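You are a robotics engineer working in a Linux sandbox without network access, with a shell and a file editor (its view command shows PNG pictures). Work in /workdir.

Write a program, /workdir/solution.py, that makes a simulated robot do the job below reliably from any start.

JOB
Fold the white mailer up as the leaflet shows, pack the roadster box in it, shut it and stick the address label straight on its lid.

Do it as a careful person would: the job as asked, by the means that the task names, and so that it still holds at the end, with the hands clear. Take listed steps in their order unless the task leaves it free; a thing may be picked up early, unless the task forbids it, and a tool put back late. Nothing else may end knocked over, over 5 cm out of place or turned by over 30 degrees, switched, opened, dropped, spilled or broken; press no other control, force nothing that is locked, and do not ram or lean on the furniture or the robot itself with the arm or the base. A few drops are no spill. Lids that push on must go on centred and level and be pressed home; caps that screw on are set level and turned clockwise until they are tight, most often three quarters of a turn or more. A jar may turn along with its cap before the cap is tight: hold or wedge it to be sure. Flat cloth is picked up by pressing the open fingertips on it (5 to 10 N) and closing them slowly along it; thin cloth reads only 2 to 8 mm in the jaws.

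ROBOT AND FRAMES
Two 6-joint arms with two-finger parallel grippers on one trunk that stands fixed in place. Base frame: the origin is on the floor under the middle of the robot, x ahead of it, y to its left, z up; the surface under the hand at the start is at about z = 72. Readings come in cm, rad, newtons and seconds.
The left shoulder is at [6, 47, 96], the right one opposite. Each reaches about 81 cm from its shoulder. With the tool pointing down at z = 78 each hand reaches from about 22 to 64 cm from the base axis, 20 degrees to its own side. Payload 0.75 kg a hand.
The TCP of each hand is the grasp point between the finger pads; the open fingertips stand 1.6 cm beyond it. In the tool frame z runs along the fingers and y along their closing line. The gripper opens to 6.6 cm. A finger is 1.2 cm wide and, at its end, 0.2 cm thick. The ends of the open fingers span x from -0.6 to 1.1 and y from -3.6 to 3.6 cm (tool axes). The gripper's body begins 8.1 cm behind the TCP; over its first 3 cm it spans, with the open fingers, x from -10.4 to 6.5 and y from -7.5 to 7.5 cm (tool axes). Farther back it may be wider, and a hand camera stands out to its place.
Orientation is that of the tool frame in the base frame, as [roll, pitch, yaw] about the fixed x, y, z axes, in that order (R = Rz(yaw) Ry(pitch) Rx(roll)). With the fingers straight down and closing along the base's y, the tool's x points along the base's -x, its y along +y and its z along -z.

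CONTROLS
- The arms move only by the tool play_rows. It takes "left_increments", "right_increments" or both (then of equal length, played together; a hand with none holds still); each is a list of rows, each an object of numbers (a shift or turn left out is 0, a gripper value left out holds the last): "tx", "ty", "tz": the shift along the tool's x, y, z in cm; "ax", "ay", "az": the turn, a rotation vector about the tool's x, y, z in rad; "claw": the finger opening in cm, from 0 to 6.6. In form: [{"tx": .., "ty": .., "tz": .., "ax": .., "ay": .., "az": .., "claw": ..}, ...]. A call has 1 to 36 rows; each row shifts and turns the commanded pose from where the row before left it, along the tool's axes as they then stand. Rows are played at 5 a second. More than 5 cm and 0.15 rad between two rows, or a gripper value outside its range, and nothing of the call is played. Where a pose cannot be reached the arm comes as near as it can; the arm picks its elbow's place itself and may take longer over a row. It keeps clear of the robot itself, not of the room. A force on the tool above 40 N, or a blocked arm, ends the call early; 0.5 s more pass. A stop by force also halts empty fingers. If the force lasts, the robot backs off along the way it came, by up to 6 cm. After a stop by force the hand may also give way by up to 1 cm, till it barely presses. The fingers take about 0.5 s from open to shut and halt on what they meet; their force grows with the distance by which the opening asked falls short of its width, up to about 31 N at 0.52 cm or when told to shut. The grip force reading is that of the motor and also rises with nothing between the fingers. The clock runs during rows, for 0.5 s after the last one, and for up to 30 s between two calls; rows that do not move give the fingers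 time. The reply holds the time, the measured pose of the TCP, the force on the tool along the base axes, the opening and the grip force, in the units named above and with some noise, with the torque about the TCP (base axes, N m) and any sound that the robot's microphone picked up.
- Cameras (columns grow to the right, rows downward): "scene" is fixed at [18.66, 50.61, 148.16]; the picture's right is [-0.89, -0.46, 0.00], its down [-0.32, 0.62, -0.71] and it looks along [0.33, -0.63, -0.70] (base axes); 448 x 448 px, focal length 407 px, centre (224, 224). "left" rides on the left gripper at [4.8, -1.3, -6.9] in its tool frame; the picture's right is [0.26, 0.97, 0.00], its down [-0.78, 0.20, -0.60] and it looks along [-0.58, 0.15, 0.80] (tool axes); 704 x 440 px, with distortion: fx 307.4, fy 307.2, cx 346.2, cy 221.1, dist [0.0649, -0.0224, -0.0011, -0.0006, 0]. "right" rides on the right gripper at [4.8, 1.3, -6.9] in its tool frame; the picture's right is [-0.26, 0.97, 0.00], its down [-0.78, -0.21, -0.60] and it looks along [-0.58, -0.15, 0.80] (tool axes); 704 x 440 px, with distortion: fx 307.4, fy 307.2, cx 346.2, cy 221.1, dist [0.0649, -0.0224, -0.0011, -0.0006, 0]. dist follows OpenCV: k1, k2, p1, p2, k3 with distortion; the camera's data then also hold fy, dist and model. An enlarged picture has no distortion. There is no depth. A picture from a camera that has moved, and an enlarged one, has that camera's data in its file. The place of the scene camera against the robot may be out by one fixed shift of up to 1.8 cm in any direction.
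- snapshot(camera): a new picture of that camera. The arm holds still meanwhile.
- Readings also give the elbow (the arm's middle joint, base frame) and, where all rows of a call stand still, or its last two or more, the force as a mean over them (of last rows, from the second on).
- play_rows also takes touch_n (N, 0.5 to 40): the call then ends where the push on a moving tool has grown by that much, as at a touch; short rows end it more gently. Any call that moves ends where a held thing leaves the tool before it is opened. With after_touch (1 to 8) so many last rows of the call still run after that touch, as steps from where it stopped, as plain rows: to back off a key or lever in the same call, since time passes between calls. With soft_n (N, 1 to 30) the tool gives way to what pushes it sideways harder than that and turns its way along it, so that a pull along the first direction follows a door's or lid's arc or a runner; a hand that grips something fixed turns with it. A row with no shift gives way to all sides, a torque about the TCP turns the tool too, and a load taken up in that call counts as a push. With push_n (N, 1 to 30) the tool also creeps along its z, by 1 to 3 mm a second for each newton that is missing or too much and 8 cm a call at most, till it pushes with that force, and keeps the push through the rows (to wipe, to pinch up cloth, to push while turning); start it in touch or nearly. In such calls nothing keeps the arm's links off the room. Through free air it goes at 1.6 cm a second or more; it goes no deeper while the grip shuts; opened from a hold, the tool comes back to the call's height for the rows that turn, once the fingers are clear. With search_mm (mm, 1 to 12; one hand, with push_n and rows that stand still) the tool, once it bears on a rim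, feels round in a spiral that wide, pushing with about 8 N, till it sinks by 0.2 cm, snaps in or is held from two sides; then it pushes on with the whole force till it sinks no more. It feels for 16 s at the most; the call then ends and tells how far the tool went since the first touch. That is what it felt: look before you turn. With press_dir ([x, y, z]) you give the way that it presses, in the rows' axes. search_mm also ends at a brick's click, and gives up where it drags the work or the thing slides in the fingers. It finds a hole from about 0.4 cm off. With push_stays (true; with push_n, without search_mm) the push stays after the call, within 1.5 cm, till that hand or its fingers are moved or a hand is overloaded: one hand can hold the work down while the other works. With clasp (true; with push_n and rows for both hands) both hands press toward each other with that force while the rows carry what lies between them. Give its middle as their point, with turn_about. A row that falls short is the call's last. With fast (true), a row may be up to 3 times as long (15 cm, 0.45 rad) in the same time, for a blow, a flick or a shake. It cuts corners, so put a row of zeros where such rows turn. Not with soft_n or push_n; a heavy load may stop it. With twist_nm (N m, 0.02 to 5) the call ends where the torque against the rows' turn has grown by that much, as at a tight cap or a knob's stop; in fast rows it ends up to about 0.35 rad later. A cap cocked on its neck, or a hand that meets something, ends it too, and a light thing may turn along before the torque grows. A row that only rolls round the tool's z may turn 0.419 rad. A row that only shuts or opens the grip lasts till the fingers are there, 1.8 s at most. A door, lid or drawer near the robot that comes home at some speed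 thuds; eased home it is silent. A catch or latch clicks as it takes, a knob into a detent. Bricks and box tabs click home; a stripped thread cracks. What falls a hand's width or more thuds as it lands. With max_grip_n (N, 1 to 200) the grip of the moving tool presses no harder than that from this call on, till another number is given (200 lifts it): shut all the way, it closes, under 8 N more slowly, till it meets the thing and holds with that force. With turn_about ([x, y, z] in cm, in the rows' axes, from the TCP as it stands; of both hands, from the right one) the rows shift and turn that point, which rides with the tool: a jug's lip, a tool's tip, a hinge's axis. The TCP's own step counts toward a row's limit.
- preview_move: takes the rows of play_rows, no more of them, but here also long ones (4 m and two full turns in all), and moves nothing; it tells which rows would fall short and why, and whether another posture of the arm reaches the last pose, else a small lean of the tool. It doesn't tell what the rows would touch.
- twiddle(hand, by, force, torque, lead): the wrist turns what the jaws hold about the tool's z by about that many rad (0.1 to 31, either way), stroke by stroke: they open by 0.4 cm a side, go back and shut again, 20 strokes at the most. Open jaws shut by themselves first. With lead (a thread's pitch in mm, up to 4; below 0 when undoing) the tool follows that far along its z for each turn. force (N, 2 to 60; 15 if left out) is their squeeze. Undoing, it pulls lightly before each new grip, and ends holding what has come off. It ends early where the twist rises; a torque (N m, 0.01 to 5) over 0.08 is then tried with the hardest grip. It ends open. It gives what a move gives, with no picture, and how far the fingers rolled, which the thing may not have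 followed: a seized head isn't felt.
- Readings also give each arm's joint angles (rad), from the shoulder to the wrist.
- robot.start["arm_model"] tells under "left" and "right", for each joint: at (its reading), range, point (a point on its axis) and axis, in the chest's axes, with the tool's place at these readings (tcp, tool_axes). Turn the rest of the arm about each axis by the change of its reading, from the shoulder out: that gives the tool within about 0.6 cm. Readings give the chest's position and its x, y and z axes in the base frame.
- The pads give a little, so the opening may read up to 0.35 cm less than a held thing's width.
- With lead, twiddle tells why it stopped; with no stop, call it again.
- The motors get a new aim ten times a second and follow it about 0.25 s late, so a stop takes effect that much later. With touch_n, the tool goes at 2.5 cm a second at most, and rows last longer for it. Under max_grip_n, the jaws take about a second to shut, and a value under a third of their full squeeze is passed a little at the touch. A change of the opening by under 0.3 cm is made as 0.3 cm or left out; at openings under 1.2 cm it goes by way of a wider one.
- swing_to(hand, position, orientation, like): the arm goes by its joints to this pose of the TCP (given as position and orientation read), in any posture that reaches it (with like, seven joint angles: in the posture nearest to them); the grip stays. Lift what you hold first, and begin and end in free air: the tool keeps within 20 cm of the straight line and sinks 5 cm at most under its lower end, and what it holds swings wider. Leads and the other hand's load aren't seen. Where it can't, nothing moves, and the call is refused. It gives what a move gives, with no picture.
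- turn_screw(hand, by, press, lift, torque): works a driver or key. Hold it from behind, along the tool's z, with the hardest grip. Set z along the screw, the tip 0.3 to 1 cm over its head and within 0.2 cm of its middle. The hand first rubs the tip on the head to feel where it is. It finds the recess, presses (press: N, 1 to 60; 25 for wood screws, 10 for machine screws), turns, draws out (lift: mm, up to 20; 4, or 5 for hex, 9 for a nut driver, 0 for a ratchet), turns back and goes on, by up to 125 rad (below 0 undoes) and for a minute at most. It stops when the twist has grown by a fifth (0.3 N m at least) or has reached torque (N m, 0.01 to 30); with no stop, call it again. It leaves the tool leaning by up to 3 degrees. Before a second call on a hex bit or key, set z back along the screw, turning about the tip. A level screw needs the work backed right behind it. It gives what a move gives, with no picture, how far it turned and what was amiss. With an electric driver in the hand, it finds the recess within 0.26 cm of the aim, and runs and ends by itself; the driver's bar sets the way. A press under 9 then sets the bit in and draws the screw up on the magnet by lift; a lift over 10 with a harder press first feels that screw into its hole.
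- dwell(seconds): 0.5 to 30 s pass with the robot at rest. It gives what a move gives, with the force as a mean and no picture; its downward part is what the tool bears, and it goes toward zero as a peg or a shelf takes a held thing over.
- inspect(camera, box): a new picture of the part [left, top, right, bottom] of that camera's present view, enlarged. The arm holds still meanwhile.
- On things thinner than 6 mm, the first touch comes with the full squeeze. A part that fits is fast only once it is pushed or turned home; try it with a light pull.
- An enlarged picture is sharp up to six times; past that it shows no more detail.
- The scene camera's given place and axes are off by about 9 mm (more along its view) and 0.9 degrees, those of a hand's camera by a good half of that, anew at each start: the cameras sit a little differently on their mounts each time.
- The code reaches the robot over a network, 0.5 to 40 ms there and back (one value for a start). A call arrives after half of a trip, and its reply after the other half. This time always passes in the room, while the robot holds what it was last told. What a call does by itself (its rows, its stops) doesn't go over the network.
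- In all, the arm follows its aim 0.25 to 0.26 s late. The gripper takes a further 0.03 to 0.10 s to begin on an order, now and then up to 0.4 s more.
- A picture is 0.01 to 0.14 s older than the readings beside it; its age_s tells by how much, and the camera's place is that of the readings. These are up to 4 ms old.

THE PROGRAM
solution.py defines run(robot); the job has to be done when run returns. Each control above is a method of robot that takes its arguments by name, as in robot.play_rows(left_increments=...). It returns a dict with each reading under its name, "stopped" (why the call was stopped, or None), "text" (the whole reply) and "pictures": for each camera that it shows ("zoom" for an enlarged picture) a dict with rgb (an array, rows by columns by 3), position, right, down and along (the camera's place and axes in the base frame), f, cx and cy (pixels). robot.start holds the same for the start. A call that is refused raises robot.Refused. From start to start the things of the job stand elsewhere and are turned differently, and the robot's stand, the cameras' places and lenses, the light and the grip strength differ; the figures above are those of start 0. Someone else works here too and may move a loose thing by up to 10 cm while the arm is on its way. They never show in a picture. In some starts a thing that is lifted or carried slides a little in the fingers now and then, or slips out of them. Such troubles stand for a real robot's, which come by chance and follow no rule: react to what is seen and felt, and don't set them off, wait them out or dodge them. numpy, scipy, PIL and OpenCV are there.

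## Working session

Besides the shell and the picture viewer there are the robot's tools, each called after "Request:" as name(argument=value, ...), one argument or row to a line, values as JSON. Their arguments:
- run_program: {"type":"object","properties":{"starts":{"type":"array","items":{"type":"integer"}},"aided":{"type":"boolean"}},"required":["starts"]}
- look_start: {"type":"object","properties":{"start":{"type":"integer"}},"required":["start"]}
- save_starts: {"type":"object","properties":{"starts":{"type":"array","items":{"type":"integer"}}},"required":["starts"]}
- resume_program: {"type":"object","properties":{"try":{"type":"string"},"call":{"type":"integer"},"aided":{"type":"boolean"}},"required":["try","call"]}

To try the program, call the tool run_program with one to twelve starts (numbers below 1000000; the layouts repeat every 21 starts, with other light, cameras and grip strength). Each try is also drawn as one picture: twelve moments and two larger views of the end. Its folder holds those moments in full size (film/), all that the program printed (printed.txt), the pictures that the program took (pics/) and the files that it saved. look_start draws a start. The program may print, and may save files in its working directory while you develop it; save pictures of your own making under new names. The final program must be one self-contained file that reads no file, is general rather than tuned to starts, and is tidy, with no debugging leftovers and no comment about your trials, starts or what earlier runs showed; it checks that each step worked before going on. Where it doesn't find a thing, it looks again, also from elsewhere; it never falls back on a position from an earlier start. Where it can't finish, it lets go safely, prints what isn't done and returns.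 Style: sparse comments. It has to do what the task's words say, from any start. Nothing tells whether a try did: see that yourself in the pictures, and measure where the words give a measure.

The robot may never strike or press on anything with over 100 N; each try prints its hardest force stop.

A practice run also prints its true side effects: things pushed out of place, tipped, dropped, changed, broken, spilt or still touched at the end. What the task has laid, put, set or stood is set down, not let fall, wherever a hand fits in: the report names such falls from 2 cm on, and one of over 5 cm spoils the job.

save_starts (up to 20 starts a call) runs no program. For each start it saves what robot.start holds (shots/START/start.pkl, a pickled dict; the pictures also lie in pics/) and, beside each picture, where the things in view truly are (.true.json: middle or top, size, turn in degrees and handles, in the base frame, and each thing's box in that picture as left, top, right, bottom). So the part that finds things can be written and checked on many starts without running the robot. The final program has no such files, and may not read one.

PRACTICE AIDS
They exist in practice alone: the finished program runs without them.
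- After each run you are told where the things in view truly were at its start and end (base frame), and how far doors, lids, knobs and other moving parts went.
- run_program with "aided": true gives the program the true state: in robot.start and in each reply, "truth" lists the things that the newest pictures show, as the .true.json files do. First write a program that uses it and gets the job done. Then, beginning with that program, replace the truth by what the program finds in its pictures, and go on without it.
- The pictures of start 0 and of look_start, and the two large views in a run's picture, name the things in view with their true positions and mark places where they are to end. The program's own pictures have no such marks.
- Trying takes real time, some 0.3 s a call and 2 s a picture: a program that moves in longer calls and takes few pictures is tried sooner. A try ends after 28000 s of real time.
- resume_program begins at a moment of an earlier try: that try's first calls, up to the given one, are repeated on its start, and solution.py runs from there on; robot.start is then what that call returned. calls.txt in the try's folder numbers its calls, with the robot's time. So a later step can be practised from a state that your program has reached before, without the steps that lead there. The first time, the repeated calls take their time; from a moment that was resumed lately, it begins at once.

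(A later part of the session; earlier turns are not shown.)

```bash
cd /workdir/src; sed -n 1,175p e_job.py
```

```text
"#The job"
BENCH = dict(x=35, y=-1.5, yaw=-90)
SHELF = dict(x=57, y=20, yaw=90)
LEVEL = ("x", "y", "yaw")
def low(R):
    """How far the lowest corner of a fingertip lies under its middle."""
    return .6 * abs(R[2, 0])
def between(path): return [(p0 + (p1 - p0) * k, R0 @ rot(rotvec(R0.T @ R1) * k)) for (p0, R0, *_), (p1, R1, *_) in zip(path, path[1:]) for k in np.linspace(0, 1, 8)]
def apart(a, b): return np.hypot(a["x"] - b["x"], a["y"] - b["y"]) + abs(wrap(a["yaw"] - b["yaw"], 180)) / 10
def holding(box, grip, height=0): return np.array([box["x"], box["y"], TABLE + 1.7 + height]), rz(box["yaw"]) @ grip
def side_wall(outer, top, inner): return {"right outer": outer, "right top": top, "right inner": inner}
def curled(outer, rest):
    top = min(.7 * rest, 60 + rest / 6)
    return side_wall(outer, top, rest - top)
class Hands:
    """What is known of the mailer, and the looks and holds that the steps share."""
    def __init__(s, robot):
        s.rig = Rig(robot); s.arm = s.rig.arm; s.state = FLAT | BENCH; s.layouts = []
    def frame(s, hand, pose=()): return Frame(s.state | dict(pose), hand)
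    def move(s, hand, path, speed=5, **options): s.rig.move({hand: path}, speed, **options)
    def both(s, hand, pairs, speed=5, **options): s.rig.move(dict(zip((hand, OTHER[hand]), zip(*pairs))), speed, **options)
    def fit(s, views, doubts, reach):
        state, share = fit_mailer(s.state, views, doubts, reach)
        if share > .2: s.state = state
        return share > .2
    def look(s, hand, target, sights, doubts, reach=2.4):
        """Measures the mailer anew; doubts tells by how much the named creases may be off."""
        views = []
        for more in (sights, [(40, 25), (-50, 30)]):
            views += [s.rig.watch(hand, s.frame(hand)(np.array(target))[0], s.state["yaw"] + 90 + SIDE[hand] * (toward - 90), by, 27) for toward, by in more]
            if s.fit(views, doubts, reach) or s.fit(views, doubts, 12): return
        raise Trouble("the mailer is not seen as it should be")
    def pinch(s, hand, at, force=200):
        """Shuts the fingers gently on card."""
        s.arm[hand].claw = 0; at = (*at[:2], 0)
        s.move(hand, [at], 2, wait=3, max_grip_n=9); s.move(hand, [at], wait=2, max_grip_n=force)
        if not .08 < s.arm[hand].width < 1.3: raise Trouble("the fingers missed the card")
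    def reach_down(s, hand, u, v, R, opening, top=CARD):
        m = s.frame(hand); p = np.array([u, v, top + low(R)]); s.rig.goto(hand, [m(p + 7 * UP, R, opening), m(p + UP, R)])
        return p
    def hold_base(s, hand, v, by, opening):
        R = lean(by, 0); m = s.frame(hand); p = s.reach_down(hand, 0, v, R, opening)
        s.move(hand, [m(p, R), m(p, R, None, -10 * UP)], 4)
    def lift_off(s, hand):
        p, R = s.arm[hand].pose(); s.move(hand, [(p + 3 * UP, R), (p + 11 * UP, R)], 15)
    def drag(s, top, *poses):
        """Slides the mailer with a fingertip of each hand pressed on it."""
        grips = {}
        for hand in SIDE:
            R = lean(30, -100 * SIDE[hand]); grips[hand] = np.array([5.7 - 1.3 * SIDE[hand], 2.5, top + low(R)]); p = s.frame(hand)(grips[hand])[0]
            s.rig.goto(hand, [(p + 7 * UP, R, 0), (p + UP, R)])
        def goals(pose): return {hand: s.frame(hand, pose)(grip)[0] for hand, grip in grips.items()}
        s.rig.move({hand: [(p,), (p, None, None, -10 * UP)] for hand, p in goals({}).items()}, 6)
        for pose in poses:
            ahead = goals(pose)
            for _ in range(3):
                s.rig.move({hand: [(p, None, None, -10 * UP)] for hand, p in ahead.items()}, 7)
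                short = {hand: (p - s.arm[hand].pose()[0]) * [1, 1, 0] for hand, p in goals(pose).items()}
                if pose is not poses[-1] or max(map(norm, short.values())) < .3: break
                ahead = {hand: p + short[hand] for hand, p in ahead.items()}
        s.rig.move({hand: [(p,), (p + 9 * UP,)] for hand, p in goals(pose).items()}, 10); s.state.update(pose)
class Survey(Hands):
    """Finds the blank, calibrates the arms on it and clears a place to work."""
    def sight(s, hand, toward, by, far, roll):
        """Looks at the flat blank, which tells where the camera truly is."""
        view = s.rig.watch(hand, s.frame(hand)(4 * V)[0], -SIDE[hand] * toward, by, far, roll); place = view.eye, view.axes
        sighting = sight_blank(view, s.state) if len(s.layouts) > 1 else None
        if not sighting:
            view.eye, view.axes = place; rough = find_blank(view); sighting = rough and sight_blank(view, rough)
        if sighting:
            R = place[1] @ sighting[3].T; x, y, _ = place[0] - R @ sighting[2]
            s.state.update(x=x, y=y, yaw=np.degrees(np.arctan2(R[1, 0], R[0, 0]))); s.layouts[-1][1].append(sighting)
        return bool(sighting)
    def gauge(s, sights, enough):
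        """Calibrates both arms on the blank where it now lies."""
        s.layouts.append((s.state, []))
        for hand in SIDE:
            count = 0
            for where in sights:
                if count < enough: count += s.sight(hand, *where)
            s.rig.home(hand)
            if count < 2: raise Trouble("the blank is not seen")
        calibrate(list(s.arm.values()), s.layouts); s.state = dict(s.state)
    def survey(s):
        s.rig.home(*SIDE); s.gauge([(110, 15, 36, None), (165, 22, 32, 1.5), (60, 25, 32, -1.5), (90, 30, 40, None), (130, 30, 30, 0)], 3)
    def see_box(s, near):
        """Looks for the box round a place, then wider, and measures it from above."""
        for x, y, far in ((near["x"], near["y"], 32), (45, 25, 40), (45, 5, 40), (35, 35, 35), (42, -10, 40)):
            box = find_box(s.rig.watch("left", np.array([x, y, TABLE]), 120, 12, far))
            if box: return box
        raise Trouble("the roadster box is not seen")
    def grip_for(s, box, route):
        """The best way to hold the box, as tool axes in its own, for carrying it through these poses; None if there is none."""
        options = []
        for turn, pitch in grid([0, 180], [0, -15, 15, -30, 30]):
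            grip = rz(turn) @ ry(pitch) @ DOWN; path = [holding(box, grip, 9), holding(box, grip)] + [holding(pose, grip, z) for pose, z in route]
            options.append((s.arm["left"].posture(path)[0] + abs(pitch) / 20, grip, path))
        cost, grip, path = min(options, key=lambda option: option[0])
        return (grip, path) if cost < 10 else None
    def draw_box(s, box):
        """Slides the box toward the left shoulder with a fingertip."""
        p = np.array([box["x"], box["y"], TABLE + 3.4]); way = unit([-3, 6, 0]); R = lean(55, 115); p += low(R) * UP
        s.rig.goto("left", [(p + 8 * UP, R, 0), (p + UP, R)]); force = 2 * way - 6 * UP
        s.move("left", [(p,), (p, None, None, force), (p + 7 * way, None, None, force), (p + 7 * way,), (p + 7 * way + 6 * UP,)])
    def take_box(s, goal, route):
        """Picks the box up after a last look from just above it; gives the grip and the goal, turned the short way."""
        for _ in range(5):
            box = s.box; goal = goal | dict(yaw=box["yaw"] + wrap(goal["yaw"] - box["yaw"], 180)); plan = s.grip_for(box, [(goal, z) for z in route])
            if plan:
                grip, path = plan; s.rig.goto("left", [(*path[0], OPEN)], then=path); s.box = find_box(s.rig.picture("left"))
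                if s.box and apart(s.box, box) < 2: break
            else: s.draw_box(box); s.box = None
            s.box = s.box or s.see_box(box)
        else: raise Trouble("the roadster box cannot be taken where it lies")
        box = s.box = s.box | dict(yaw=box["yaw"] + wrap(s.box["yaw"] - box["yaw"], 180))
        s.move("left", [holding(box, grip, 4), holding(box, grip)], 8, free=True); s.move("left", [(*holding(box, grip), 0)], 3, wait=3, max_grip_n=200)
        if not 3.8 < s.arm["left"].width < 4.7: raise Trouble("the roadster box is not held")
        return grip, goal
    def clear_box(s):
        s.box = s.see_box(dict(x=50, y=19))
        if s.box["y"] < SHELF["y"] + 11:
            grip, goal = s.take_box(SHELF, [1.2, 0])
            s.move("left", [holding(s.box, grip, 1.2), holding(goal, grip, 1.2), holding(goal, grip, .1), (*holding(goal, grip), None, -3 * UP)], 8, carry=True)
            s.box = goal; s.rig.let_go("left", 7, 2, OPEN)
        s.rig.home("left")
    def lay_out(s):
        s.drag(CARD, dict(x=min(s.state["x"], BENCH["x"]), y=(s.state["y"] + BENCH["y"]) / 2), BENCH); s.rig.home(*SIDE)
        s.gauge([(90, 20, 24, 0), (150, 35, 24, 2), (30, 35, 24, -2), (100, 50, 24, 1), (60, 50, 24, -1), (180, 15, 26, -2.5), (130, 55, 26, -1)], 7)
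class Walls(Survey):
    """Raises the front and back walls. The left hand works and the right one holds."""
    def pry_ear(s, end):
        """Presses a fingertip against the ear's cut edge and lifts the ear by friction."""
        m = s.frame("left"); arm = s.arm["left"]; R = tool(slant(8, 0), -V); p = tip_at([13.67, 6.9 * end, .9], R, 5.5, U)
        s.rig.goto("left", [m(p + 4 * UP, R, 5.5), m(p, R)])
        if not s.rig.touch("left", -UP, 2): raise Trouble("the table was not felt")
        p = m.local(arm.goal[0]); s.rig.bear("right", 25)
        s.move("left", [m(p, None, None, -4 * UP)]); s.rig.jaws("left", 4.3, 2); s.move("left", [m(p, None, None, -6 * U - 5 * UP)], 3)
        s.move("left", [m(p + 4.67 * (slant(90 - a, 0) - U), None, None, -6 * U) for a in (13, 26, 40, 50)])
        p = m.local(arm.goal[0]); arm.claw = OPEN
        s.move("left", [m(p + 1.5 * U + UP), m(p + 3.5 * U + 3 * UP)], max_grip_n=200)
    def lever_wall(s, end, angles, seconds):
        """Slides a finger under the raised ear, takes the ear lightly and turns the wall by it."""
        m = s.frame("left"); R = tool([1, end * angles[0][1], 1], -V)
        def under(u, v, z, opening=OPEN): return m(tip_at([u, end * v, z], R, opening, -UP), R, opening)
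        def at(a, behind, force=0):
            along = slant(90 - a, 90 * end); back = np.array([1, end * behind, 1]); ear = unit(back - along * (back @ along))
            push = force * (8 * slant(a, -90 * end) - np.interp(a, [70, 110], [0, 9]) * UP); hinge = [8.5, end * np.interp(a, [45, 120], [5.26, 4.8]), .14]
            return m(hinge + (3 - .3 * end) * along + 1.2 * ear, tool(back, -end * along), 0, push), (*held, None, m.R @ (-push * V - 22 * UP))
        held = s.arm["right"].goal; first = at(*angles[0])[0]; over = [at(a, behind, 1) for a, behind in angles[1:]]; top, behind = angles[-1]
        s.rig.goto("left", [under(16, 7.4, 4), under(14.3, 7.4, .7)], 8, then=[own for own, _ in over])
        s.move("left", [under(12.6, 7.4, .5), under(11, 7.8, .7), under(9.8, 8, .9, 4), (*first[:2], 1.2)], 4); s.pinch("left", first, 16)
        s.both("left", over); s.rig.dwell(seconds)
        s.both("left", [at(a, behind) for a in np.linspace(top, .62 * top - 5, 4)[1:]], 6); s.rig.let_go("left", 7, 3, 2.5)
    def front_wall(s):
        s.hold_base("right", 2.7, 35, 3.8); s.pry_ear(-1); s.lever_wall(-1, [(a, -.15) for a in range(0, 151, 15)], 8); s.state.update({"front": 85, "right front ear": -18})
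        s.lift_off("right"); s.rig.home("right")
        s.look("left", (2, 0, 1), [(-30, 35), (25, 25)], {"front": 25, "left front ear": 15})
        if s.state["front"] < 75: raise Trouble("the front wall does not stand")
        s.rig.home("left")
    def back_wall(s):
        s.hold_base("right", 1.3, 30, OPEN); s.pry_ear(1); s.lever_wall(1, [(0, 0), (15, 0), (30, .2), (45, .4), (62, .7)], .5); m = s.frame("left")
        def at(back, lid, drift=0, off=-.14, opening=0, u=6.5, force=0, raised=0):
            along, normal = rx(lid).T[1:]; skew = np.interp(back, [15, 60], [12, 30]); R = tool(cos(skew) * (cos(raised) * U + sin(raised) * normal) + sin(skew) * along, -along)
            p = [u, 5.26 - drift, .14] + 4.81 * rx(back)[:, 1] + 5.7 * along - (off + .14) * normal
            return m(tip_at(p, R, opening, -normal), R, opening, force * normal - np.interp(back, [90, 110], [0, 9]) * UP)
        under = [at(30, 30, 0, 2.5, OPEN, 14.5, 0, 20), at(30, 30, 0, 2.5, OPEN, 10, 0, 20), at(30, 30, 0, 1.2, OPEN, 7.5, 0, 18), at(38, 38, 0, 0, OPEN, 6.5, 1, 12), at(50, 50, 0, 0, OPEN, 6.5, 2), at(60, 60, 0, 0, 2.5, 6.5, 2)]
        over = [at(75, 75, .4), at(90, 90, 1.1), at(105, 105, 2), at(115, 115, 2.8), at(125, 123, 3.3), at(135, 128, 3.4), at(141, 125, 3.4)]
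        s.rig.goto("left", under[:1], then=under + over); s.move("left", under[1:], 7); s.pinch("left", at(62, 62))
        s.lift_off("right"); s.rig.home("right")
        s.move("left", over, 6); s.rig.dwell(25)
        s.move("left", [at(138, 100, 3.4), at(135, 85, 3.4), at(105, 70, 2.5), at(82, 68, 2)], 8); s.rig.let_go("left", 8, 3)
        s.state.update({"back": 76, "lid": -14, "left back ear": 8, "x": s.state["x"] - 2}); s.rig.height = 21
        s.look("left", (2, 3, 3), [(-30, 40), (10, 30)], dict(back=12, lid=10, front=6))
        if s.state["back"] < 62: raise Trouble("the back wall does not stand")
```

```bash
cd /workdir/src; sed -n 176,335p e_job.py; cat z_dev.py
```

```text
        s.rig.home("left")
class Sides(Walls):
    """Folds the ears in and rolls the side walls over them."""
    def hold_back(s, hand, pose):
        """Takes the back wall by one end, sets it upright and slides the mailer to a pose."""
        def at(m, a, opening, out=0):
            along = rx(a)[:, 1]; R = tool(sin(60) * U + cos(60) * along, -along)
            return m([7.2, 5.26, .14] + 3 * along - out * R[:, 2], R, opening)
        m = s.frame(hand); a = s.state["back"]
        s.rig.goto(hand, [at(m, a, 4, 9), at(m, a, 4)], 8); s.pinch(hand, at(m, a, 0))
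        s.state.update(pose, back=91); s.move(hand, [at(m, 91, 0), at(s.frame(hand), 91, 0)]); s.rig.bear(hand, 15)
    def hold_side(s, hand, pose):
        """Takes a finished side wall and slides the mailer to a pose."""
        R = tool(slant(35, -90), -V); p = np.array([8.49, 0, 2.2]); m = s.frame(hand)
        s.rig.goto(hand, [m(p - 7 * R[:, 2], R, 4), m(p, R)], 8); s.pinch(hand, m(p, R))
        s.state.update(pose); s.move(hand, [s.frame(hand)(p, R)]); s.rig.bear(hand, 15)
    def fold_ear(s, hand, wall, seconds):
        m = s.frame(hand); end = 1 if wall == "back" else -1; name = f"right {wall} ear"
        def at(e, r=3.3, out=0):
            R = lean(52, np.interp(e, [0, 130], [12, -15] if end > 0 else [3, 0]))
            return m(against({wall: max(86, s.state[wall]), name: e}, name, 8.5 + r, 6.96 * end, R) - out * R[:, 2], R, 0)
        path = [at(e) for e in (10, 35, 60, 80, 100, 120, 132, 143)]
        first = min(0, s.state[f"{hand} {wall} ear"]) - 15
        s.rig.goto(hand, [at(first, 3.8, 5), at(first, 3.5)], then=path); s.move(hand, path, 6); s.rig.dwell(seconds)
        s.move(hand, [at(125), at(100), at(65), at(62, 3.3, 5)], 8); s.state[f"{hand} {wall} ear"] = 82
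    def sweep(s, hand):
        """Tips the mailer to get a finger under the side flap, and bends the flap up."""
        m = s.frame(hand); R = lean(50, 0); held = s.arm[OTHER[hand]].pose()
        def at(outer, rest, r=3): return m(against(curled(outer, rest), "right inner", 14.31 + r, 0, R), R, 0)
        tipped = turned(*held, m(-8.83 * U)[0], m.R @ -V, 6.5 * SIDE[hand])
        path = [at(18, 28, 3.2), at(30, 40, 3.2), at(50, 40), at(75, 36), at(88, 40), at(90, 60), at(90, 85)]
        s.rig.goto(hand, [m([23, 0, 4], R, 0)], then=path)
        s.both(hand, [(m([21, 0, 1.3]), tipped), (m([18, 0, 1.3]), tipped), (at(9, 14, 3.2), held), (at(9, 14, 3.2), (*held, None, -20 * UP))])
        s.move(hand, path, 6); s.move(hand, [at(80, 55), at(55, 45), at(35, 35)], 12); s.rig.leave(hand, 4)
        s.state.update({f"{hand} outer": 47, f"{hand} top": 32, f"{hand} inner": 2})
    def roll(s, hand):
        """Rolls the side flap over the ears between the fingers, squeezes it together and presses its tabs home."""
        m = s.frame(hand); held = s.arm[OTHER[hand]].pose(); R = tool([0, -.12, 1], V); v = -.6
        def at(outer, top, inner, r, opening, by=0):
            Q = tool([sin(by), -.12, cos(by)], V)
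            return m(against(side_wall(outer, top, inner), "right inner", 14.31 + r, v, Q, opening, -U, 1.5 if top > 70 else 4), Q, opening)
        def seat(out, down, z, opening): return m([8.06 + opening / 2, v, z], R, opening, out * U - down * UP), (*held, None, m.R @ (-out * U - 15 * UP))
        over = [at(60, 38, 8, 2.9, 6.2, 10), at(84, 48, 10, 2.7, 6.2, 8), at(90, 62, 12, 2.9, 6.2, 6), at(91, 80, 15, 3.4, 6.2, 3), at(91, 100, 18, 3.9, 6, 2), at(91, 102, 36, 3.9, 4.9, 1), at(91, 98, 55, 3.7, 3.2)]
        s.rig.goto(hand, [at(25, 28, 6, 3, 6.2, 10)], then=over); s.move(hand, over[:5]); s.move(hand, over[5:])
        s.move(hand, [m([8.95 - w / 2, v, z], R, w) for w, z in ((2.4, 1.6), (1.8, 1.7), (1.3, 1.8))], 2, wait=2)
        s.move(hand, [m([8.45, v, 1.8], R, 0)], 2, wait=3)
        for _ in range(3):
            if s.arm[hand].width > 1: s.move(hand, [m([8.45, v, 1.8], tool([0, tilt, 1], V)) for tilt in (-.3, 0, -.12)])
        s.both(hand, [seat(9, 3, 1.8, 1.5), seat(13, 10, 1.6, 2.2), seat(13, 14, 1.2, 2.2)], 2, wait=3)
        s.both(hand, [seat(4, 4, 1.2, 2.2)] + [(m([8.5, v, z], R, 3.5), (*held, None, -15 * UP)) for z in (1.6, 7)], 15, wait=1)
        R = R @ rz(-50); s.move(hand, [m([8.3, v, 7], R, 0), m([8.3, v, 5.4], R, 0, -5 * UP)], 8)
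        s.move(hand, [m([8.3, v, 5.2], R, 0, -28 * UP)], 4, wait=6); s.move(hand, [m([8.3, v, 9], R)], 10)
        s.state.update({f"{hand} {name}": 90 for name in ("outer", "top", "inner", "front ear", "back ear")})
    def side(s, hand):
        ears = [f"{hand} {wall} ear" for wall in ("back", "front")]; sights = [(-25, 35), (15, 15)]
        s.look(hand, (7, 0, 2), sights, dict(front=6, back=3, lid=6) | dict.fromkeys(ears, 8), 1.2)
        for wall in ("back", "front"): s.fold_ear(hand, wall, 6)
        s.look(hand, (7, 0, 2), sights, dict.fromkeys(ears, 12), 1.2)
        s.sweep(hand); s.roll(hand)
        s.look(hand, (5, 0, 2), sights, {}, 1.2)
    def left_side(s):
        s.hold_back("right", dict(x=35, y=4, yaw=-90)); s.side("left"); s.rig.let_go("right", 9); s.rig.home("right")
    def right_side(s):
        s.hold_side("left", dict(x=35, y=6, yaw=-90)); s.side("right"); s.rig.home("right")
        R, p = tool(slant(35, -90), -V), np.array([8.49, 0, 2.2]); s.state.update(x=37, y=0, yaw=-90)
        s.move("left", [s.arm["left"].pose(), s.frame("left")(p, R)]); s.rig.let_go("left", 7)
class Lid(Sides):
    """Packs the box and shuts the lid."""
    def pack(s):
        s.look("left", (0, 3, 3), [(-40, 35), (0, 20)], dict(back=4, lid=8, flap=6))
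        m = s.frame("left"); s.box = s.see_box(s.box); grip, goal = s.take_box(s.state, [7, 0]); R = holding(goal, grip)[1]
        def at(u, v, z): return m([u, v, 1.7 + z])[0], R
        s.move("left", [holding(s.box, grip, 1.2), at(17, -1.5, 1.2), at(16, -1.5, 6), at(0, -1.5, 6), at(0, -.7, 4.8)], 8, carry=True)
        s.move("left", [at(0, -.7, .4), (*at(0, -.7, .3), None, -3 * UP)], wait=1)
        s.rig.jaws("left", 5.1, 2); s.move("left", [at(0, -.9, 5.3), at(0, -3, 10)], 10)
    def on_flap(s, m, folds, by, opening=0, force=0):
        Q, t = placed(folds)["flap"]; R = tool(cos(by) * Q @ V + sin(by) * U, -U if by > 20 else U)
        return m(Q @ [4, 22.2, .14] + t, R, opening, -force * placed(folds)["lid"][0] @ V)
    def hold_flap(s, hand, by, lid):
        """Takes the tuck flap, sets the lid upright and presses the mailer down through it."""
        m = s.frame(hand); upright = s.state | dict(lid=lid, flap=0); p = s.on_flap(m, s.state, by, 4)[0]
        then = [s.on_flap(m, upright | dict(lid=lid - .12 * a, flap=a), by) for a in ([0] if by > 20 else range(0, 101, 20))]; R = then[0][1]
        s.rig.goto(hand, [(p - 5 * R[:, 2], R, 4), (p, R)], 8, then=then); s.pinch(hand, (p, R))
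        s.move(hand, [(p, R, 0, -12 * UP), s.on_flap(m, upright, by, 0, 14)], 4); s.state = upright
    def fold_wing(s, hand):
        m = s.frame(hand); holder = s.arm[OTHER[hand]]; held, push = holder.goal, holder.push
        def at(e, force=4.5, opening=5, r=3, out=0):
            R = lean(55, np.interp(e, [0, 90], [22, 8])); folds = s.state | {"right wing": e}
            own = m(against(folds, "right wing", 7.71 + r, 16.2, R, opening, -V) - out * R[:, 2], R, opening, force * placed(folds)["right wing"][0][:, 2])
            return own, (*held, None, push - own[3])
        path = [at(10, 2), at(35), at(60), at(80), at(100), at(120, 4, 3.8), at(135, 2, 2.7)]
        s.rig.goto(hand, [at(-18, 0, 5, 3.2, 5)[0], at(-18, 0)[0]], then=[own for own, _ in path])
        s.both(hand, path, 6); s.both(hand, [at(162, 0, 1.1)], 2, wait=5)
        s.both(hand, [at(125, 0, 4), at(100, 0), at(80, 0), at(76, 0, 5, 3, 6)], 8); s.state[hand + " wing"] = 90
    def left_wing(s):
        s.look("left", (0, 6, 10), [(-10, 60), (-50, 45)], dict(back=4, lid=8, flap=6)); s.rig.home("left")
        s.hold_flap("right", 30, 6); s.fold_wing("left"); s.rig.let_go("right", 6, 0, 3); s.rig.home("right"); s.state["lid"] = -6
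    def right_wing(s):
        s.look("left", (0, 6, 10), [(-10, 60), (-50, 45)], {"lid": 8, "flap": 6, "left wing": 12})
        s.hold_flap("left", 6, 0); s.fold_wing("right"); s.rig.home("right")
        m = s.frame("left")
        def at(a): return s.on_flap(m, s.state | dict(lid=-.12 * a, flap=a), 6, 0, 10)
        s.move("left", [at(a) for a in (15, 30, 45, 60, 80, 100)], 7, wait=3); s.move("left", [at(80), at(60)], 9)
        s.rig.let_go("left", 4, 3, 3); s.state.update(lid=-6, flap=51)
    def shut(s):
        s.look("left", (0, 6, 10), [(-10, 60), (-50, 45)], {"lid": 8, "flap": 10, "right wing": 12}); s.rig.home("left")
        m = s.frame("right"); R = lean(55, 30); p = np.array([4.5, 5.65, 2.8]); arm = s.arm["left"]
        s.rig.goto("right", [m(p + [3, 4, 5], R, 0), m(p + 1.5 * V, R), m(p, R)], 8); stop = s.arm["right"].goal; m = s.frame("left")
        def axes(lid): return placed(s.state | dict(lid=lid))["lid"]
        def at(lid, flap, inward=0, down=0, wider=0, out=0):
            by = np.interp(lid, [20, 60], [10, 22]); R = tool(slant(by, -90), U); across = rx(by)[:, 1]; Q, t = axes(lid)
            tip = spot(s.state | dict(lid=lid, flap=flap), "flap", .5, 22.4); opening = min(5, (t - tip) @ Q[:, 2] / (Q[:, 2] @ across)) + wider
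            push = Q @ [0, -inward, down]; shove = max(0, push[1] + .3 * push[2]) * np.array([-.35, 1, 0])
            return m(tip + across * opening / 2 - out * R[:, 2], R, opening, push + shove * U), (*stop, None, m.R @ -shove)
        lid, flap = s.state["lid"], s.state["flap"]
        path = [at(lid, flap, 0, 0, 1.5), at(lid + 6, 75, 4, 0, 1.2), at(12, 92, 8, 1, .6), at(25, 104, 8.5, 3), at(40, 112, 8.5, 3), at(52, 115, 8.5, 3)]
        s.rig.goto("left", [at(lid, flap - 12, 0, 0, 1.5, 2)[0]], then=[own for own, _ in path + [at(77, 112)]]); s.both("left", path)
        inward = np.clip(8 + 2 * (m.local(arm.pose()[0]) - m.local(arm.goal[0])) @ axes(52)[0][:, 1], 5, 11)
        s.both("left", [at(64, 114, inward, 3), at(76, 110, inward - 1, 5, -.4)])
        p, R = arm.pose(); hinge = np.array([0, 5.26, 4.95]); rear = m.local(tip_at(p, R, arm.width, -m.R[:, 1])) - hinge; now = np.degrees(np.arctan2(-rear[1], rear[2]))
        def on(lid, by, opening, down):
            R = tool(slant(by, -90), U)
            return m(tip_at(rx(lid - now) @ rear + hinge, R, opening, V), R, opening, down * axes(lid)[0][:, 2]), stop
        s.both("left", [on(now, 12, arm.claw + .6, 5), on(now + 1, 6, 5.5, 6)], 2)
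        s.both("left", [on(84, 6, 5.5, 9), on(90, 6, 5.5, 14), on(90, 6, 5.5, 22)], 3, wait=3)
        s.rig.leave("left", 4, 3); s.rig.leave("right", 6, 4); s.rig.home("right"); s.state.update(lid=91, flap=88); s.rig.height = 0
        s.look("left", (0, 0, 4), [(-50, 40), (0, 20)], dict(lid=6)); s.rig.home("left")
class Job(Lid):
    """Labels the mailer."""
    def see_label(s):
        for x, y, far in ((49, -38, 30), (42, -32, 34), (52, -46, 34), (40, -48, 34)):
            label = find_label(s.rig.watch("right", np.array([x, y, TABLE + 7.5]), 180, 15, far))
            if label: break
        else: raise Trouble("the label is not seen")
        views = [s.rig.watch("right", np.array([label[k] for k in "xyz"]), toward, 25, 21) for toward in (-150, 110)]
        label = refine(LABEL, label, dict(x=2, y=2, z=1, yaw=10), views, (15, 10, 6, 6), [papery(view) for view in views])
        return refine(LABEL, label, dict(x=.2, y=.2, z=.2, yaw=1), views, (2, 1.5))
    def label_lid(s):
        label = s.see_label(); m = Frame(label, "right"); p = np.array([0, -3, label["z"] - TABLE]); lid = s.frame("right"); top = 4.85; options = []
        for camera in (U, -U):
            R, Q = (tool(slant(a, -90), camera) for a in (65, 45))
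            path = [m(p - 5 * R[:, 2], R, 2.5), m(p, R)]; over = between([m(p + 9 * UP, R), lid([2.1, -.3, top + 12], Q), lid([2.1, -2.6, top + 1.2], Q), lid([2.1, -5.5, top + 1.6], Q)])
            options.append((s.arm["right"].posture(path + over)[0], path, over, R, Q))
        _, path, over, R, Q = min(options, key=lambda option: option[0])
        s.rig.goto("right", path, 5, then=over); s.move("right", [m(p, R, 0)], 2, wait=3)
        s.move("right", [m(p + step, R) for step in ([0, .1, 1], [0, .5, 2.5], [0, 1, 5], [0, 0, 9])], 4)
        def at(v, z, opening=0): return lid([2.1, v, top + z], Q, opening)
        o = s.frame("left"); P = lean(50, 15); spot_ = np.array([-2.1, 2.4, top + low(P)])
        s.rig.goto("left", [o(spot_ + [8, 0, 7], P, 0)])
        s.move("right", [at(-.3, 12), at(-.3, 8)], 12); s.move("right", [at(-.3, 6)], 6)
        s.move("right", [at(-.3, 5.4), at(-1.2, 4.2), at(-2, 2.7), at(-2.6, 1.2)], 3)
        s.move("left", [o(spot_ + [1, 0, 2]), o(spot_ + .3 * UP), o(spot_, None, None, -8 * UP)])
        s.move("right", [at(-2.6, 1.4, 1.4)], 2, wait=2); s.move("right", [at(-4, 1.4, 1.4), at(-5.5, 1.6, 1.4)], 3); s.rig.leave("right", 3, 6); s.rig.home("right")
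        for u, v in ((2.1, 0), (2.1, -3), (.1, -3), (4.1, -3), (4.1, 3.2), (.1, 3.2)):
            p = np.array([-u, v, spot_[2]])
            s.move("left", [(s.arm["left"].goal[0] + 1.5 * UP,), o(p + 1.5 * UP), o(p + .2 * UP), o(p, None, None, -8 * UP)], 6, wait=1)
        s.rig.leave("left", 8, 4); s.look("left", (0, 0, 4), [(-50, 20), (0, 20)], dict(lid=6)); s.rig.home("left")
STEPS = [("find the blank", Job.survey), ("clear a place", Job.clear_box), ("lay the blank out", Job.lay_out), ("raise the front wall", Job.front_wall), ("raise the back wall", Job.back_wall),
         ("lock the left side", Job.left_side), ("lock the right side", Job.right_side), ("pack the box", Job.pack), ("fold the left wing", Job.left_wing), ("fold the right wing", Job.right_wing),
         ("shut the lid", Job.shut), ("stick the label on", Job.label_lid)]

import pickle, time as _time, traceback, sys
np.set_printoptions(precision=2, suppress=True, linewidth=200)
_log = open("log.txt", "w", buffering=1)
def log(*a): print(*a, file=_log)
TRUE = {"front": "front wall", "back": "back wall", "lid": "lid", "flap": "tuck flap"}
for _h in SIDE: TRUE |= {f"{_h} {a}": f"{_h} {b}" for a, b in (("front ear", "front ear"), ("back ear", "back ear"), ("wing", "lid wing"), ("outer", "outer wall"), ("top", "wall top"), ("inner", "inner wall"))}
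def short(n): return n if n in ("x", "y", "yaw", "lid", "flap") else "".join(w[0] for w in n.split()).upper()
class Count:
    def __init__(s, robot): s.r = robot; s.n = 0; s.start = robot.start; s.Refused = robot.Refused; s.T = {}; s.fresh = set(); s.t = 0; s.note(robot.start)
    def note(s, r):
        new = {t["name"]: t for t in r.get("truth", [])}; s.T.update(new); s.fresh = set(new); s.t = r.get("t", s.t)
    def __getattr__(s, k):
        def call(**kw):
            try: r = getattr(s.r, k)(**kw)
            except s.Refused as e: log("  ! refused", k, str(e)[:150]); raise
            s.n += 1; s.note(r)
            t = [l for l in r["text"].split("\n") if l and "joints allow" not in l and not re.match(r"(t|(left_|right_|chest|truth|scene|zoom|left|right)[a-z_ ]*):", l)]
            if t and k not in ("inspect", "snapshot") and "as was asked" not in t[0]: log("  !", s.n, " ".join(t).replace("; the commanded pose is now the measured one", "")[:170])
            return r
        return call
class D: job = robot = None; views = []; offset = ZERO, 0.; stage = ""; notes = []; last = {}
def true_state(raw=False):
    T = D.robot.T
    if "white mailer" not in T: return {}
    m = T["white mailer"]; out = dict(x=m["centre"][0], y=m["centre"][1], yaw=m["yaw"])
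    if not raw: out = mine(out)
    return out | {k: T["white mailer " + v]["now"] for k, v in TRUE.items() if "white mailer " + v in T}
def mine(pose):
    t, a = D.offset; x, y, _ = rz(a) @ [pose["x"], pose["y"], 0] + t
    return dict(x=x, y=y, yaw=pose["yaw"] + a)
def arms(): return {h: pickle.loads(pickle.dumps(a)) for h, a in D.job.arm.items()}
def plain(a): return dict(vars(a))
_picture = Rig.picture
def picture(s, hand):
    v = _picture(s, hand); v.index = D.robot.n
    D.views.append(dict(n=D.robot.n, stage=D.stage, hand=hand, arms={h: pickle.loads(pickle.dumps(plain(a))) for h, a in s.arm.items()}, lens={k: x for k, x in v.lens.items() if k != "rgb"},
                        png=cv2.imencode(".png", v.lens["rgb"])[1], T=dict(D.robot.T), fresh=set(D.robot.fresh), state=dict(D.job.state), true=true_state(), offset=D.offset))
    return v
Rig.picture = picture
_calibrate = calibrate
def calibrate(arms, layouts):
    t0 = _time.process_time(); left = _calibrate(arms, layouts); T = true_state(True); S = layouts[-1][0]
    if T: D.offset = np.array([S["x"] - T["x"], S["y"] - T["y"], 0]), 0.
    log("  calibrate", left.round(1), "off", D.offset[0][:2], "yaw", round(S["yaw"] - T.get("yaw", 0), 1), f"{_time.process_time() - t0:.1f}s")
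    return left
_sight = Job.sight
def sight(s, hand, *where):
    ok = _sight(s, hand, *where)
    if not ok: log("  no sighting", hand, where, D.robot.n)
    return ok
Job.sight = sight
def diff(S, T): return " ".join(f"{short(k)}={T[k]:.{1 if k in 'xy' else 0}f}{S[k] - T[k]:+.{2 if k in 'xy' else 1 if k == 'yaw' else 0}f}" for k in T if k in LEVEL or abs(S[k] - T[k]) > 3)
_fit_mailer = fit_mailer
def fit_mailer(state, views, doubts, reach):
    t0 = _time.process_time(); out, share = _fit_mailer(state, views, doubts, reach); t0 = _time.process_time() - t0
    if CHEAT: D.robot.snapshot(camera="scene")
    T = true_state(); D.notes.append(dict(views=[v.index for v in views], state=dict(state), doubts=doubts, reach=reach, out=out, share=share, true=T, stage=D.stage))
    log(f"  fit {[v.index for v in views]} r{reach} share {share:.2f} {t0:.1f}s", diff(out, T) if T else " ".join(f"{short(k)}={x:.{1 if k in LEVEL else 0}f}" for k, x in out.items() if k in LEVEL or k in doubts))
    if CHEAT and T and any(abs(out[k] - T[k]) > (.4 if k in "xy" else 2 if k == "yaw" else 6) for k in T): return out | T, 1
    return out, 1 if CHEAT else share
def watched(cls, name):
    f = getattr(cls, name)
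    def g(s, *a, **k):
        out = f(s, *a, **k); shot(" ".join([name] + [str(x) for x in a[:2] if isinstance(x, (str, int))])); return out
    g.__name__ = name; setattr(cls, name, g)
for _n in "drag pry_ear lever_wall pinch hold_back hold_side fold_ear sweep roll take_box hold_flap fold_wing".split(): watched(Job, _n)
def shot(tag, w=70):
    if not SHOTS: return
    sc = D.scene; d = np.array([D.job.state["x"], D.job.state["y"], 76]) - sc["position"]; c = np.clip(np.array([d @ sc["right"], d @ sc["down"]]) / (d @ sc["along"]) * sc["f"] + 224, w, 448 - w)
    im = np.ascontiguousarray(D.robot.inspect(camera="scene", box=[int(c[0] - w), int(c[1] - w), int(c[0] + w), int(c[1] + w)])["pictures"]["zoom"]["rgb"]).copy()
    cv2.putText(im, f"{D.robot.n} {tag}", (5, 20), 0, .7, (255, 255, 0), 2); cv2.imwrite(f"d{D.robot.n:04d}.png", im[..., ::-1])
    log(f"  [{D.robot.n}] {tag}:", changes())
def at(hand, tag=""):
    m = D.job.frame(hand); a = D.job.arm[hand]; p = m.local(a.pose()[0]); log("   ", tag, hand[0], "tip", p, "err", p - m.local(a.goal[0]), "w", a.width)
_move = Rig.move
def move(s, paths, *a, **k):
    try: _move(s, paths, *a, **k)
    finally:
        if TRACE:
            f = sys._getframe(1)
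            while f.f_code.co_name in ("move", "both", "goto", "g"): f = f.f_back
            out = []
            for h in paths:
                m = D.job.frame(h); arm = s.arm[h]; p = m.local(arm.pose()[0]); out.append(f"{h[0]} {p.round(1)} e{(p - m.local(arm.goal[0])).round(1)} w{arm.width:.1f}")
            if any(x in f.f_code.co_name for x in TRACE.split(",")) or TRACE == "1": log(f"     {D.robot.n} {f.f_code.co_name}", re.sub(r"\[ +", "[", re.sub(" +", " ", " | ".join(out))), changes())
Rig.move = move
def changes():
    T = true_state(); out = " ".join(f"{short(k)}={x:.{1 if k in 'xy' else 0}f}" for k, x in T.items() if abs(x - D.last.get(k, 0)) > (.15 if k in "xy" else .9))
    D.last = {k: x if abs(x - D.last.get(k, 0)) > (.15 if k in "xy" else .9) else D.last.get(k, 0) for k, x in T.items()}; return out
def freeze(job):
    layouts = [(pose, [(x[0].hand, *x[1:]) for x in sightings]) for pose, sightings in job.layouts]
    return pickle.dumps(dict(job={k: x for k, x in vars(job).items() if k not in ("rig", "arm", "layouts")}, layouts=layouts, rig={k: x for k, x in vars(job.rig).items() if k not in ("robot", "arm", "heard")},
                             arms={h: plain(a) for h, a in job.arm.items()}, n=D.robot.n, T=D.robot.T, offset=D.offset, scene=D.scene))
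def thaw(job, blob):
    m = pickle.loads(blob); vars(job).update(m["job"]); vars(job.rig).update(m["rig"])
    for h, a in job.arm.items(): vars(a).update(m["arms"][h])
    job.layouts = [(pose, [(job.arm[x[0]], *x[1:]) for x in sightings]) for pose, sightings in m["layouts"]]
    D.robot.n, D.robot.T, D.offset, D.scene = m["n"], m["T"], m["offset"], m["scene"]
def run(robot):
    D.robot = Count(robot); t0 = _time.time(); marks = {}
    if RESUME: robot.start["pictures"] = robot.start.get("pictures") or {}; D.robot.start = dict(robot.start, pictures=RESUME["lenses"])
    job = D.job = Job(D.robot); lenses = {h: {k: x for k, x in p.items() if k != "rgb"} for h, p in D.robot.start["pictures"].items()}; D.scene = lenses["scene"]
    if RESUME: thaw(job, RESUME["blob"])
    try:
        for name, step in STEPS + EXTRA:
            key = step.__name__
            if RESUME and not marks and key != RESUME["key"]: continue
            marks[key] = dict(key=key, n=D.robot.n, blob=freeze(job), lenses=lenses); pickle.dump(marks, open("marks.pkl", "wb"))
            log(f"== {key} @{D.robot.n} sim {D.robot.t:.0f} real {_time.time() - t0:.0f} cpu {_time.process_time():.0f}"); D.stage = key
            if key == UNTIL: break
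            (job.attempt if RETRY else lambda step: step(job))(step)
        log(f"== end @{D.robot.n} sim {D.robot.t:.0f} real {_time.time() - t0:.0f} cpu {_time.process_time():.0f}")
    except Exception:
        log("STOPPED", " < ".join(f"{f.name}:{f.lineno}" for f in traceback.extract_tb(sys.exc_info()[2])[:0:-1]), repr(sys.exc_info()[1]))
        try:
            for h in SIDE: at(h)
            shot("stop")
            for h in SIDE: job.rig.picture(h)
        except Exception as e: log(repr(e))
    finally: pickle.dump(D.views, open("views.pkl", "wb")); pickle.dump(D.notes, open("notes.pkl", "wb"))
EXTRA = []
```

```bash
cd /workdir/runs; ls | tail -12; for k in 1 2 4; do echo "--- $k"; grep -v "fit \[" 107_start$k/log.txt | sed -n '/== lay_out/,$p' | head -24; done
```

```text
104_start8
105_start8
106_start0
106_start1
106_start2
106_start3
107_start1
107_start2
107_start3
107_start4
107_start5
107_start6
--- 1
== lay_out @30 sim 45 real 45 cpu 5
     34 drag l [7. 2.5 1.6] e[0. 0. 0.] w0.0 
     38 drag r [4.5 2.6 1.5] e[0.1 0.1 -0. ] w0.0 
     39 drag l [7. 2.6 0.8] e[0. 0.1 0.2] w0.0 | r [4.7 2.5 0.4] e[0.3 0. -0.2] w0.0 
     40 drag l [12.4 -0.6 0.8] e[0. 0. 0.2] w0.0 | r [-0.6 -0.3 0.4] e[0.4 0.4 -0.2] w0.0 x=33.4 y=-8.9
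  ! 41 stops so far: 1, the hardest at 40 N stopped in row 6 (right hand): the force on the tool passed its limit at 40 N (the readings are from after the stop)
     41 drag l [16.1 -3.1 1.3] e[3.6 -2.5 0.8] w0.0 | r [-5. -0.5 0.4] e[-3.9 0.2 -0.2] w0.0 x=34.6 y=-5.3 yaw=-115
STOPPED move:199 < move:1006 < drag:651 < g:993 < lay_out:721 < <lambda>:1040 Trouble('stopped in row 6 (right hand): the force on the tool passed its limit at 40 N (the readings are from after the stop); the commanded pose is now the measured one')
     l tip [16.08 -3.11  1.34] err [ 3.64 -2.47  0.76] w 0.0
     r tip [-4.99 -0.48  0.36] err [-3.94  0.15 -0.22] w 0.04
  [42] stop: 
--- 2
== lay_out @32 sim 47 real 49 cpu 6
     36 drag l [7.1 2.6 1.5] e[0.1 0.1 -0.1] w0.0 
     40 drag r [4.4 2.6 1.6] e[0. 0.1 0. ] w0.0 
     41 drag l [6.9 2.7 1. ] e[-0.1 0.2 0.4] w0.0 | r [4.5 2.5 0.5] e[0.1 0. -0.1] w0.0 
     42 drag l [9.3 2.5 1.1] e[-0.2 -0. 0.5] w0.0 | r [2.2 2.8 0.5] e[0.3 0.3 -0. ] w0.0 x=26.5 y=-4.7 yaw=-89
  ! 43 stops so far: 1, the hardest at 40 N stopped in row 2 (right hand): the force on the tool passed its limit at 40 N (the readings are from after the stop)
     43 drag l [9.4 3. 1.1] e[-0.1 0.5 0.5] w0.0 | r [1.9 3.1 0.5] e[-0. 0.6 -0. ] w0.0 x=26.8 y=-4.5 yaw=-90
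STOPPED move:199 < move:1006 < drag:651 < g:993 < lay_out:721 < <lambda>:1040 Trouble('stopped in row 2 (right hand): the force on the tool passed its limit at 40 N (the readings are from after the stop); the commanded pose is now the measured one')
     l tip [9.44 3.01 1.06] err [-0.06  0.5   0.48] w 0.0
     r tip [1.89 3.08 0.55] err [-0.01  0.57 -0.03] w 0.0
  [44] stop: 
--- 4
== lay_out @29 sim 44 real 45 cpu 6
     33 drag l [6.8 2.6 1.6] e[-0.2 0.1 0. ] w0.0 
     37 drag r [4.5 2.6 1.4] e[0.1 0.1 -0.1] w0.0 
     38 drag l [6.8 2.6 0.5] e[-0.2 0.1 -0.1] w0.0 | r [4.5 2.6 0.7] e[0.1 0.1 0.1] w0.0 
  ! 39 stops so far: 1, the hardest at 40 N stopped in row 6 (right hand): the force on the tool passed its limit at 40 N (the readings are from after the stop)
     39 drag l [10.8 5.8 1. ] e[3.8 3.3 0.5] w0.0 | r [1.1 5.6 0.8] e[-3.3 3.1 0.2] w0.0 x=36.5 y=-13.1 yaw=-37
STOPPED move:199 < move:1006 < drag:651 < g:993 < lay_out:721 < <lambda>:1040 Trouble('stopped in row 6 (right hand): the force on the tool passed its limit at 40 N (the readings are from after the stop); the commanded pose is now the measured one')
     l tip [10.79  5.8   1.04] err [3.79 3.3  0.46] w 0.0
     r tip [1.1  5.57 0.75] err [-3.3   3.07  0.17] w 0.0
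  [40] stop: 
```

```bash
cd /workdir/runs; for k in 3 5 6; do echo "--- $k"; grep -v "fit \[" 107_start$k/log.txt | sed -n '/== lay_out/,/== front_wall/p' | head -24; done
```

```text
--- 3
== lay_out @29 sim 45 real 43 cpu 6
     33 drag l [7.1 2.5 1.6] e[0.1 0. 0. ] w0.0 
     37 drag r [4.4 2.4 1.5] e[0. -0.1 -0. ] w0.0 
     38 drag l [7.4 2.1 -0.3] e[0.4 -0.4 -0.9] w0.0 | r [4.6 2.2 0.1] e[0.2 -0.3 -0.4] w0.0 
     39 drag l [8.9 -0.8 -0.3] e[0.4 -0.6 -0.9] w0.0 | r [3.4 -0.3 0.2] e[0.5 -0.1 -0.4] w0.0 x=35.3 y=-3.9 yaw=-104
     40 drag l [11.3 -3.6 -0.2] e[0.3 -0.5 -0.8] w0.0 | r [0.3 0.2 0.1] e[0.5 -0.1 -0.4] w0.0 y=-1.5 yaw=-99
     41 drag l [11.1 -3.2 0.1] e[0.4 -0.5 -0.5] w0.0 | r [-0.1 0.3 0.1] e[0.5 -0.1 -0.5] w0.0 x=35.5 y=-1.2
     42 drag l [11. -3.1 9.8] e[0. 0.1 0.2] w0.0 | r [-0.2 0.4 9.8] e[-0. 0.1 0.2] w0.0 
  [43] drag: 
  calibrate [2.8 1.5 2.6 2.2 1.2 1.  1.6 1.6 1.4 1.9 2.4 1.6 2.6 1.5 1.6 1.4 1.6 1.6 2.  1.8] off [ 0.34 -0.46] yaw -0.4 0.7s
== front_wall @93 sim 128 real 117 cpu 10
--- 5
== lay_out @30 sim 44 real 45 cpu 6
     34 drag l [7. 2.5 1.6] e[-0. -0. -0.] w0.0 
     38 drag r [4.5 2.5 1.6] e[0.1 0. 0. ] w0.0 
     39 drag l [6.9 2.5 0.6] e[-0.1 -0. 0. ] w0.0 | r [4.5 2.5 0.7] e[0.1 0. 0.1] w0.0 
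     40 drag l [7.3 2.4 0.6] e[-0.1 -0.1 0.1] w0.0 | r [4.2 2.6 0.7] e[0.2 0.1 0.1] w0.0 y=-2.1
     41 drag l [7.1 5.1 0.6] e[-0. -0.9 -0. ] w0.0 | r [4.1 4.1 0.7] e[-0.1 -0.5 0.1] w0.0 x=34.3 y=-1.7 yaw=-86
     42 drag l [7. 6. 0.6] e[-0.1 -0.8 -0. ] w0.0 | r [4.1 4.6 0.7] e[-0.2 -0.5 0.1] w0.0 x=34.8 yaw=-87
     43 drag l [7.1 6. 9.6] e[-0. 0.1 0.1] w0.0 | r [4.1 4.5 9.6] e[-0.1 -0.1 0.1] w0.0 yaw=-88
  [44] drag: 
  calibrate [1.7 1.  0.9 1.2 1.5 0.6 1.1 1.3 2.3 1.4 1.3 2.  2.1 0.7 1.2 2.  1.7 1.4 1.  2.1] off [0.34 0.23] yaw 0.8 0.6s
== front_wall @94 sim 128 real 114 cpu 11
--- 6
== lay_out @30 sim 44 real 46 cpu 6
     34 drag l [7. 2.7 1.4] e[0. 0.2 -0.2] w0.0 
     38 drag r [4.5 2.5 1.5] e[0.1 -0. -0.1] w0.0 
     39 drag l [7.1 2.6 0.5] e[0.1 0.1 -0.1] w0.0 | r [4.5 2.3 0.4] e[0.1 -0.2 -0.2] w0.0 
     40 drag l [8.2 3.1 0.3] e[0.3 -0.1 -0.3] w0.0 | r [3.8 3. 0.4] e[0.3 -0.2 -0.2] w0.0 y=-3.0 yaw=-50
     41 drag l [4.6 8.7 0.5] e[0.4 -1. -0.1] w0.0 | r [4.9 2.4 0.5] e[0.2 -0.1 -0.1] w0.0 x=34.8 yaw=-61
     42 drag l [4. 9.8 0.5] e[0.2 -0.9 -0.1] w0.0 | r [4.5 2.3 0.5] e[0.1 -0.2 -0.1] w0.0 x=35.4 y=-2.7 yaw=-63
     43 drag l [4.1 9.6 9.6] e[-0.1 -0.1 0. ] w0.0 | r [4.7 2.5 9.7] e[0.1 0.1 0.1] w0.0 
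  [44] drag: 
  calibrate [1.7 2.1 1.6 2.9 2.  1.4 2.  1.  1.8 0.7 2.  2.3 1.2 1.3 2.  1.  1.4 2.6 1.8 2.1] off [ 0.31 -0.09] yaw -0.8 0.7s
== front_wall @95 sim 127 real 116 cpu 11
```

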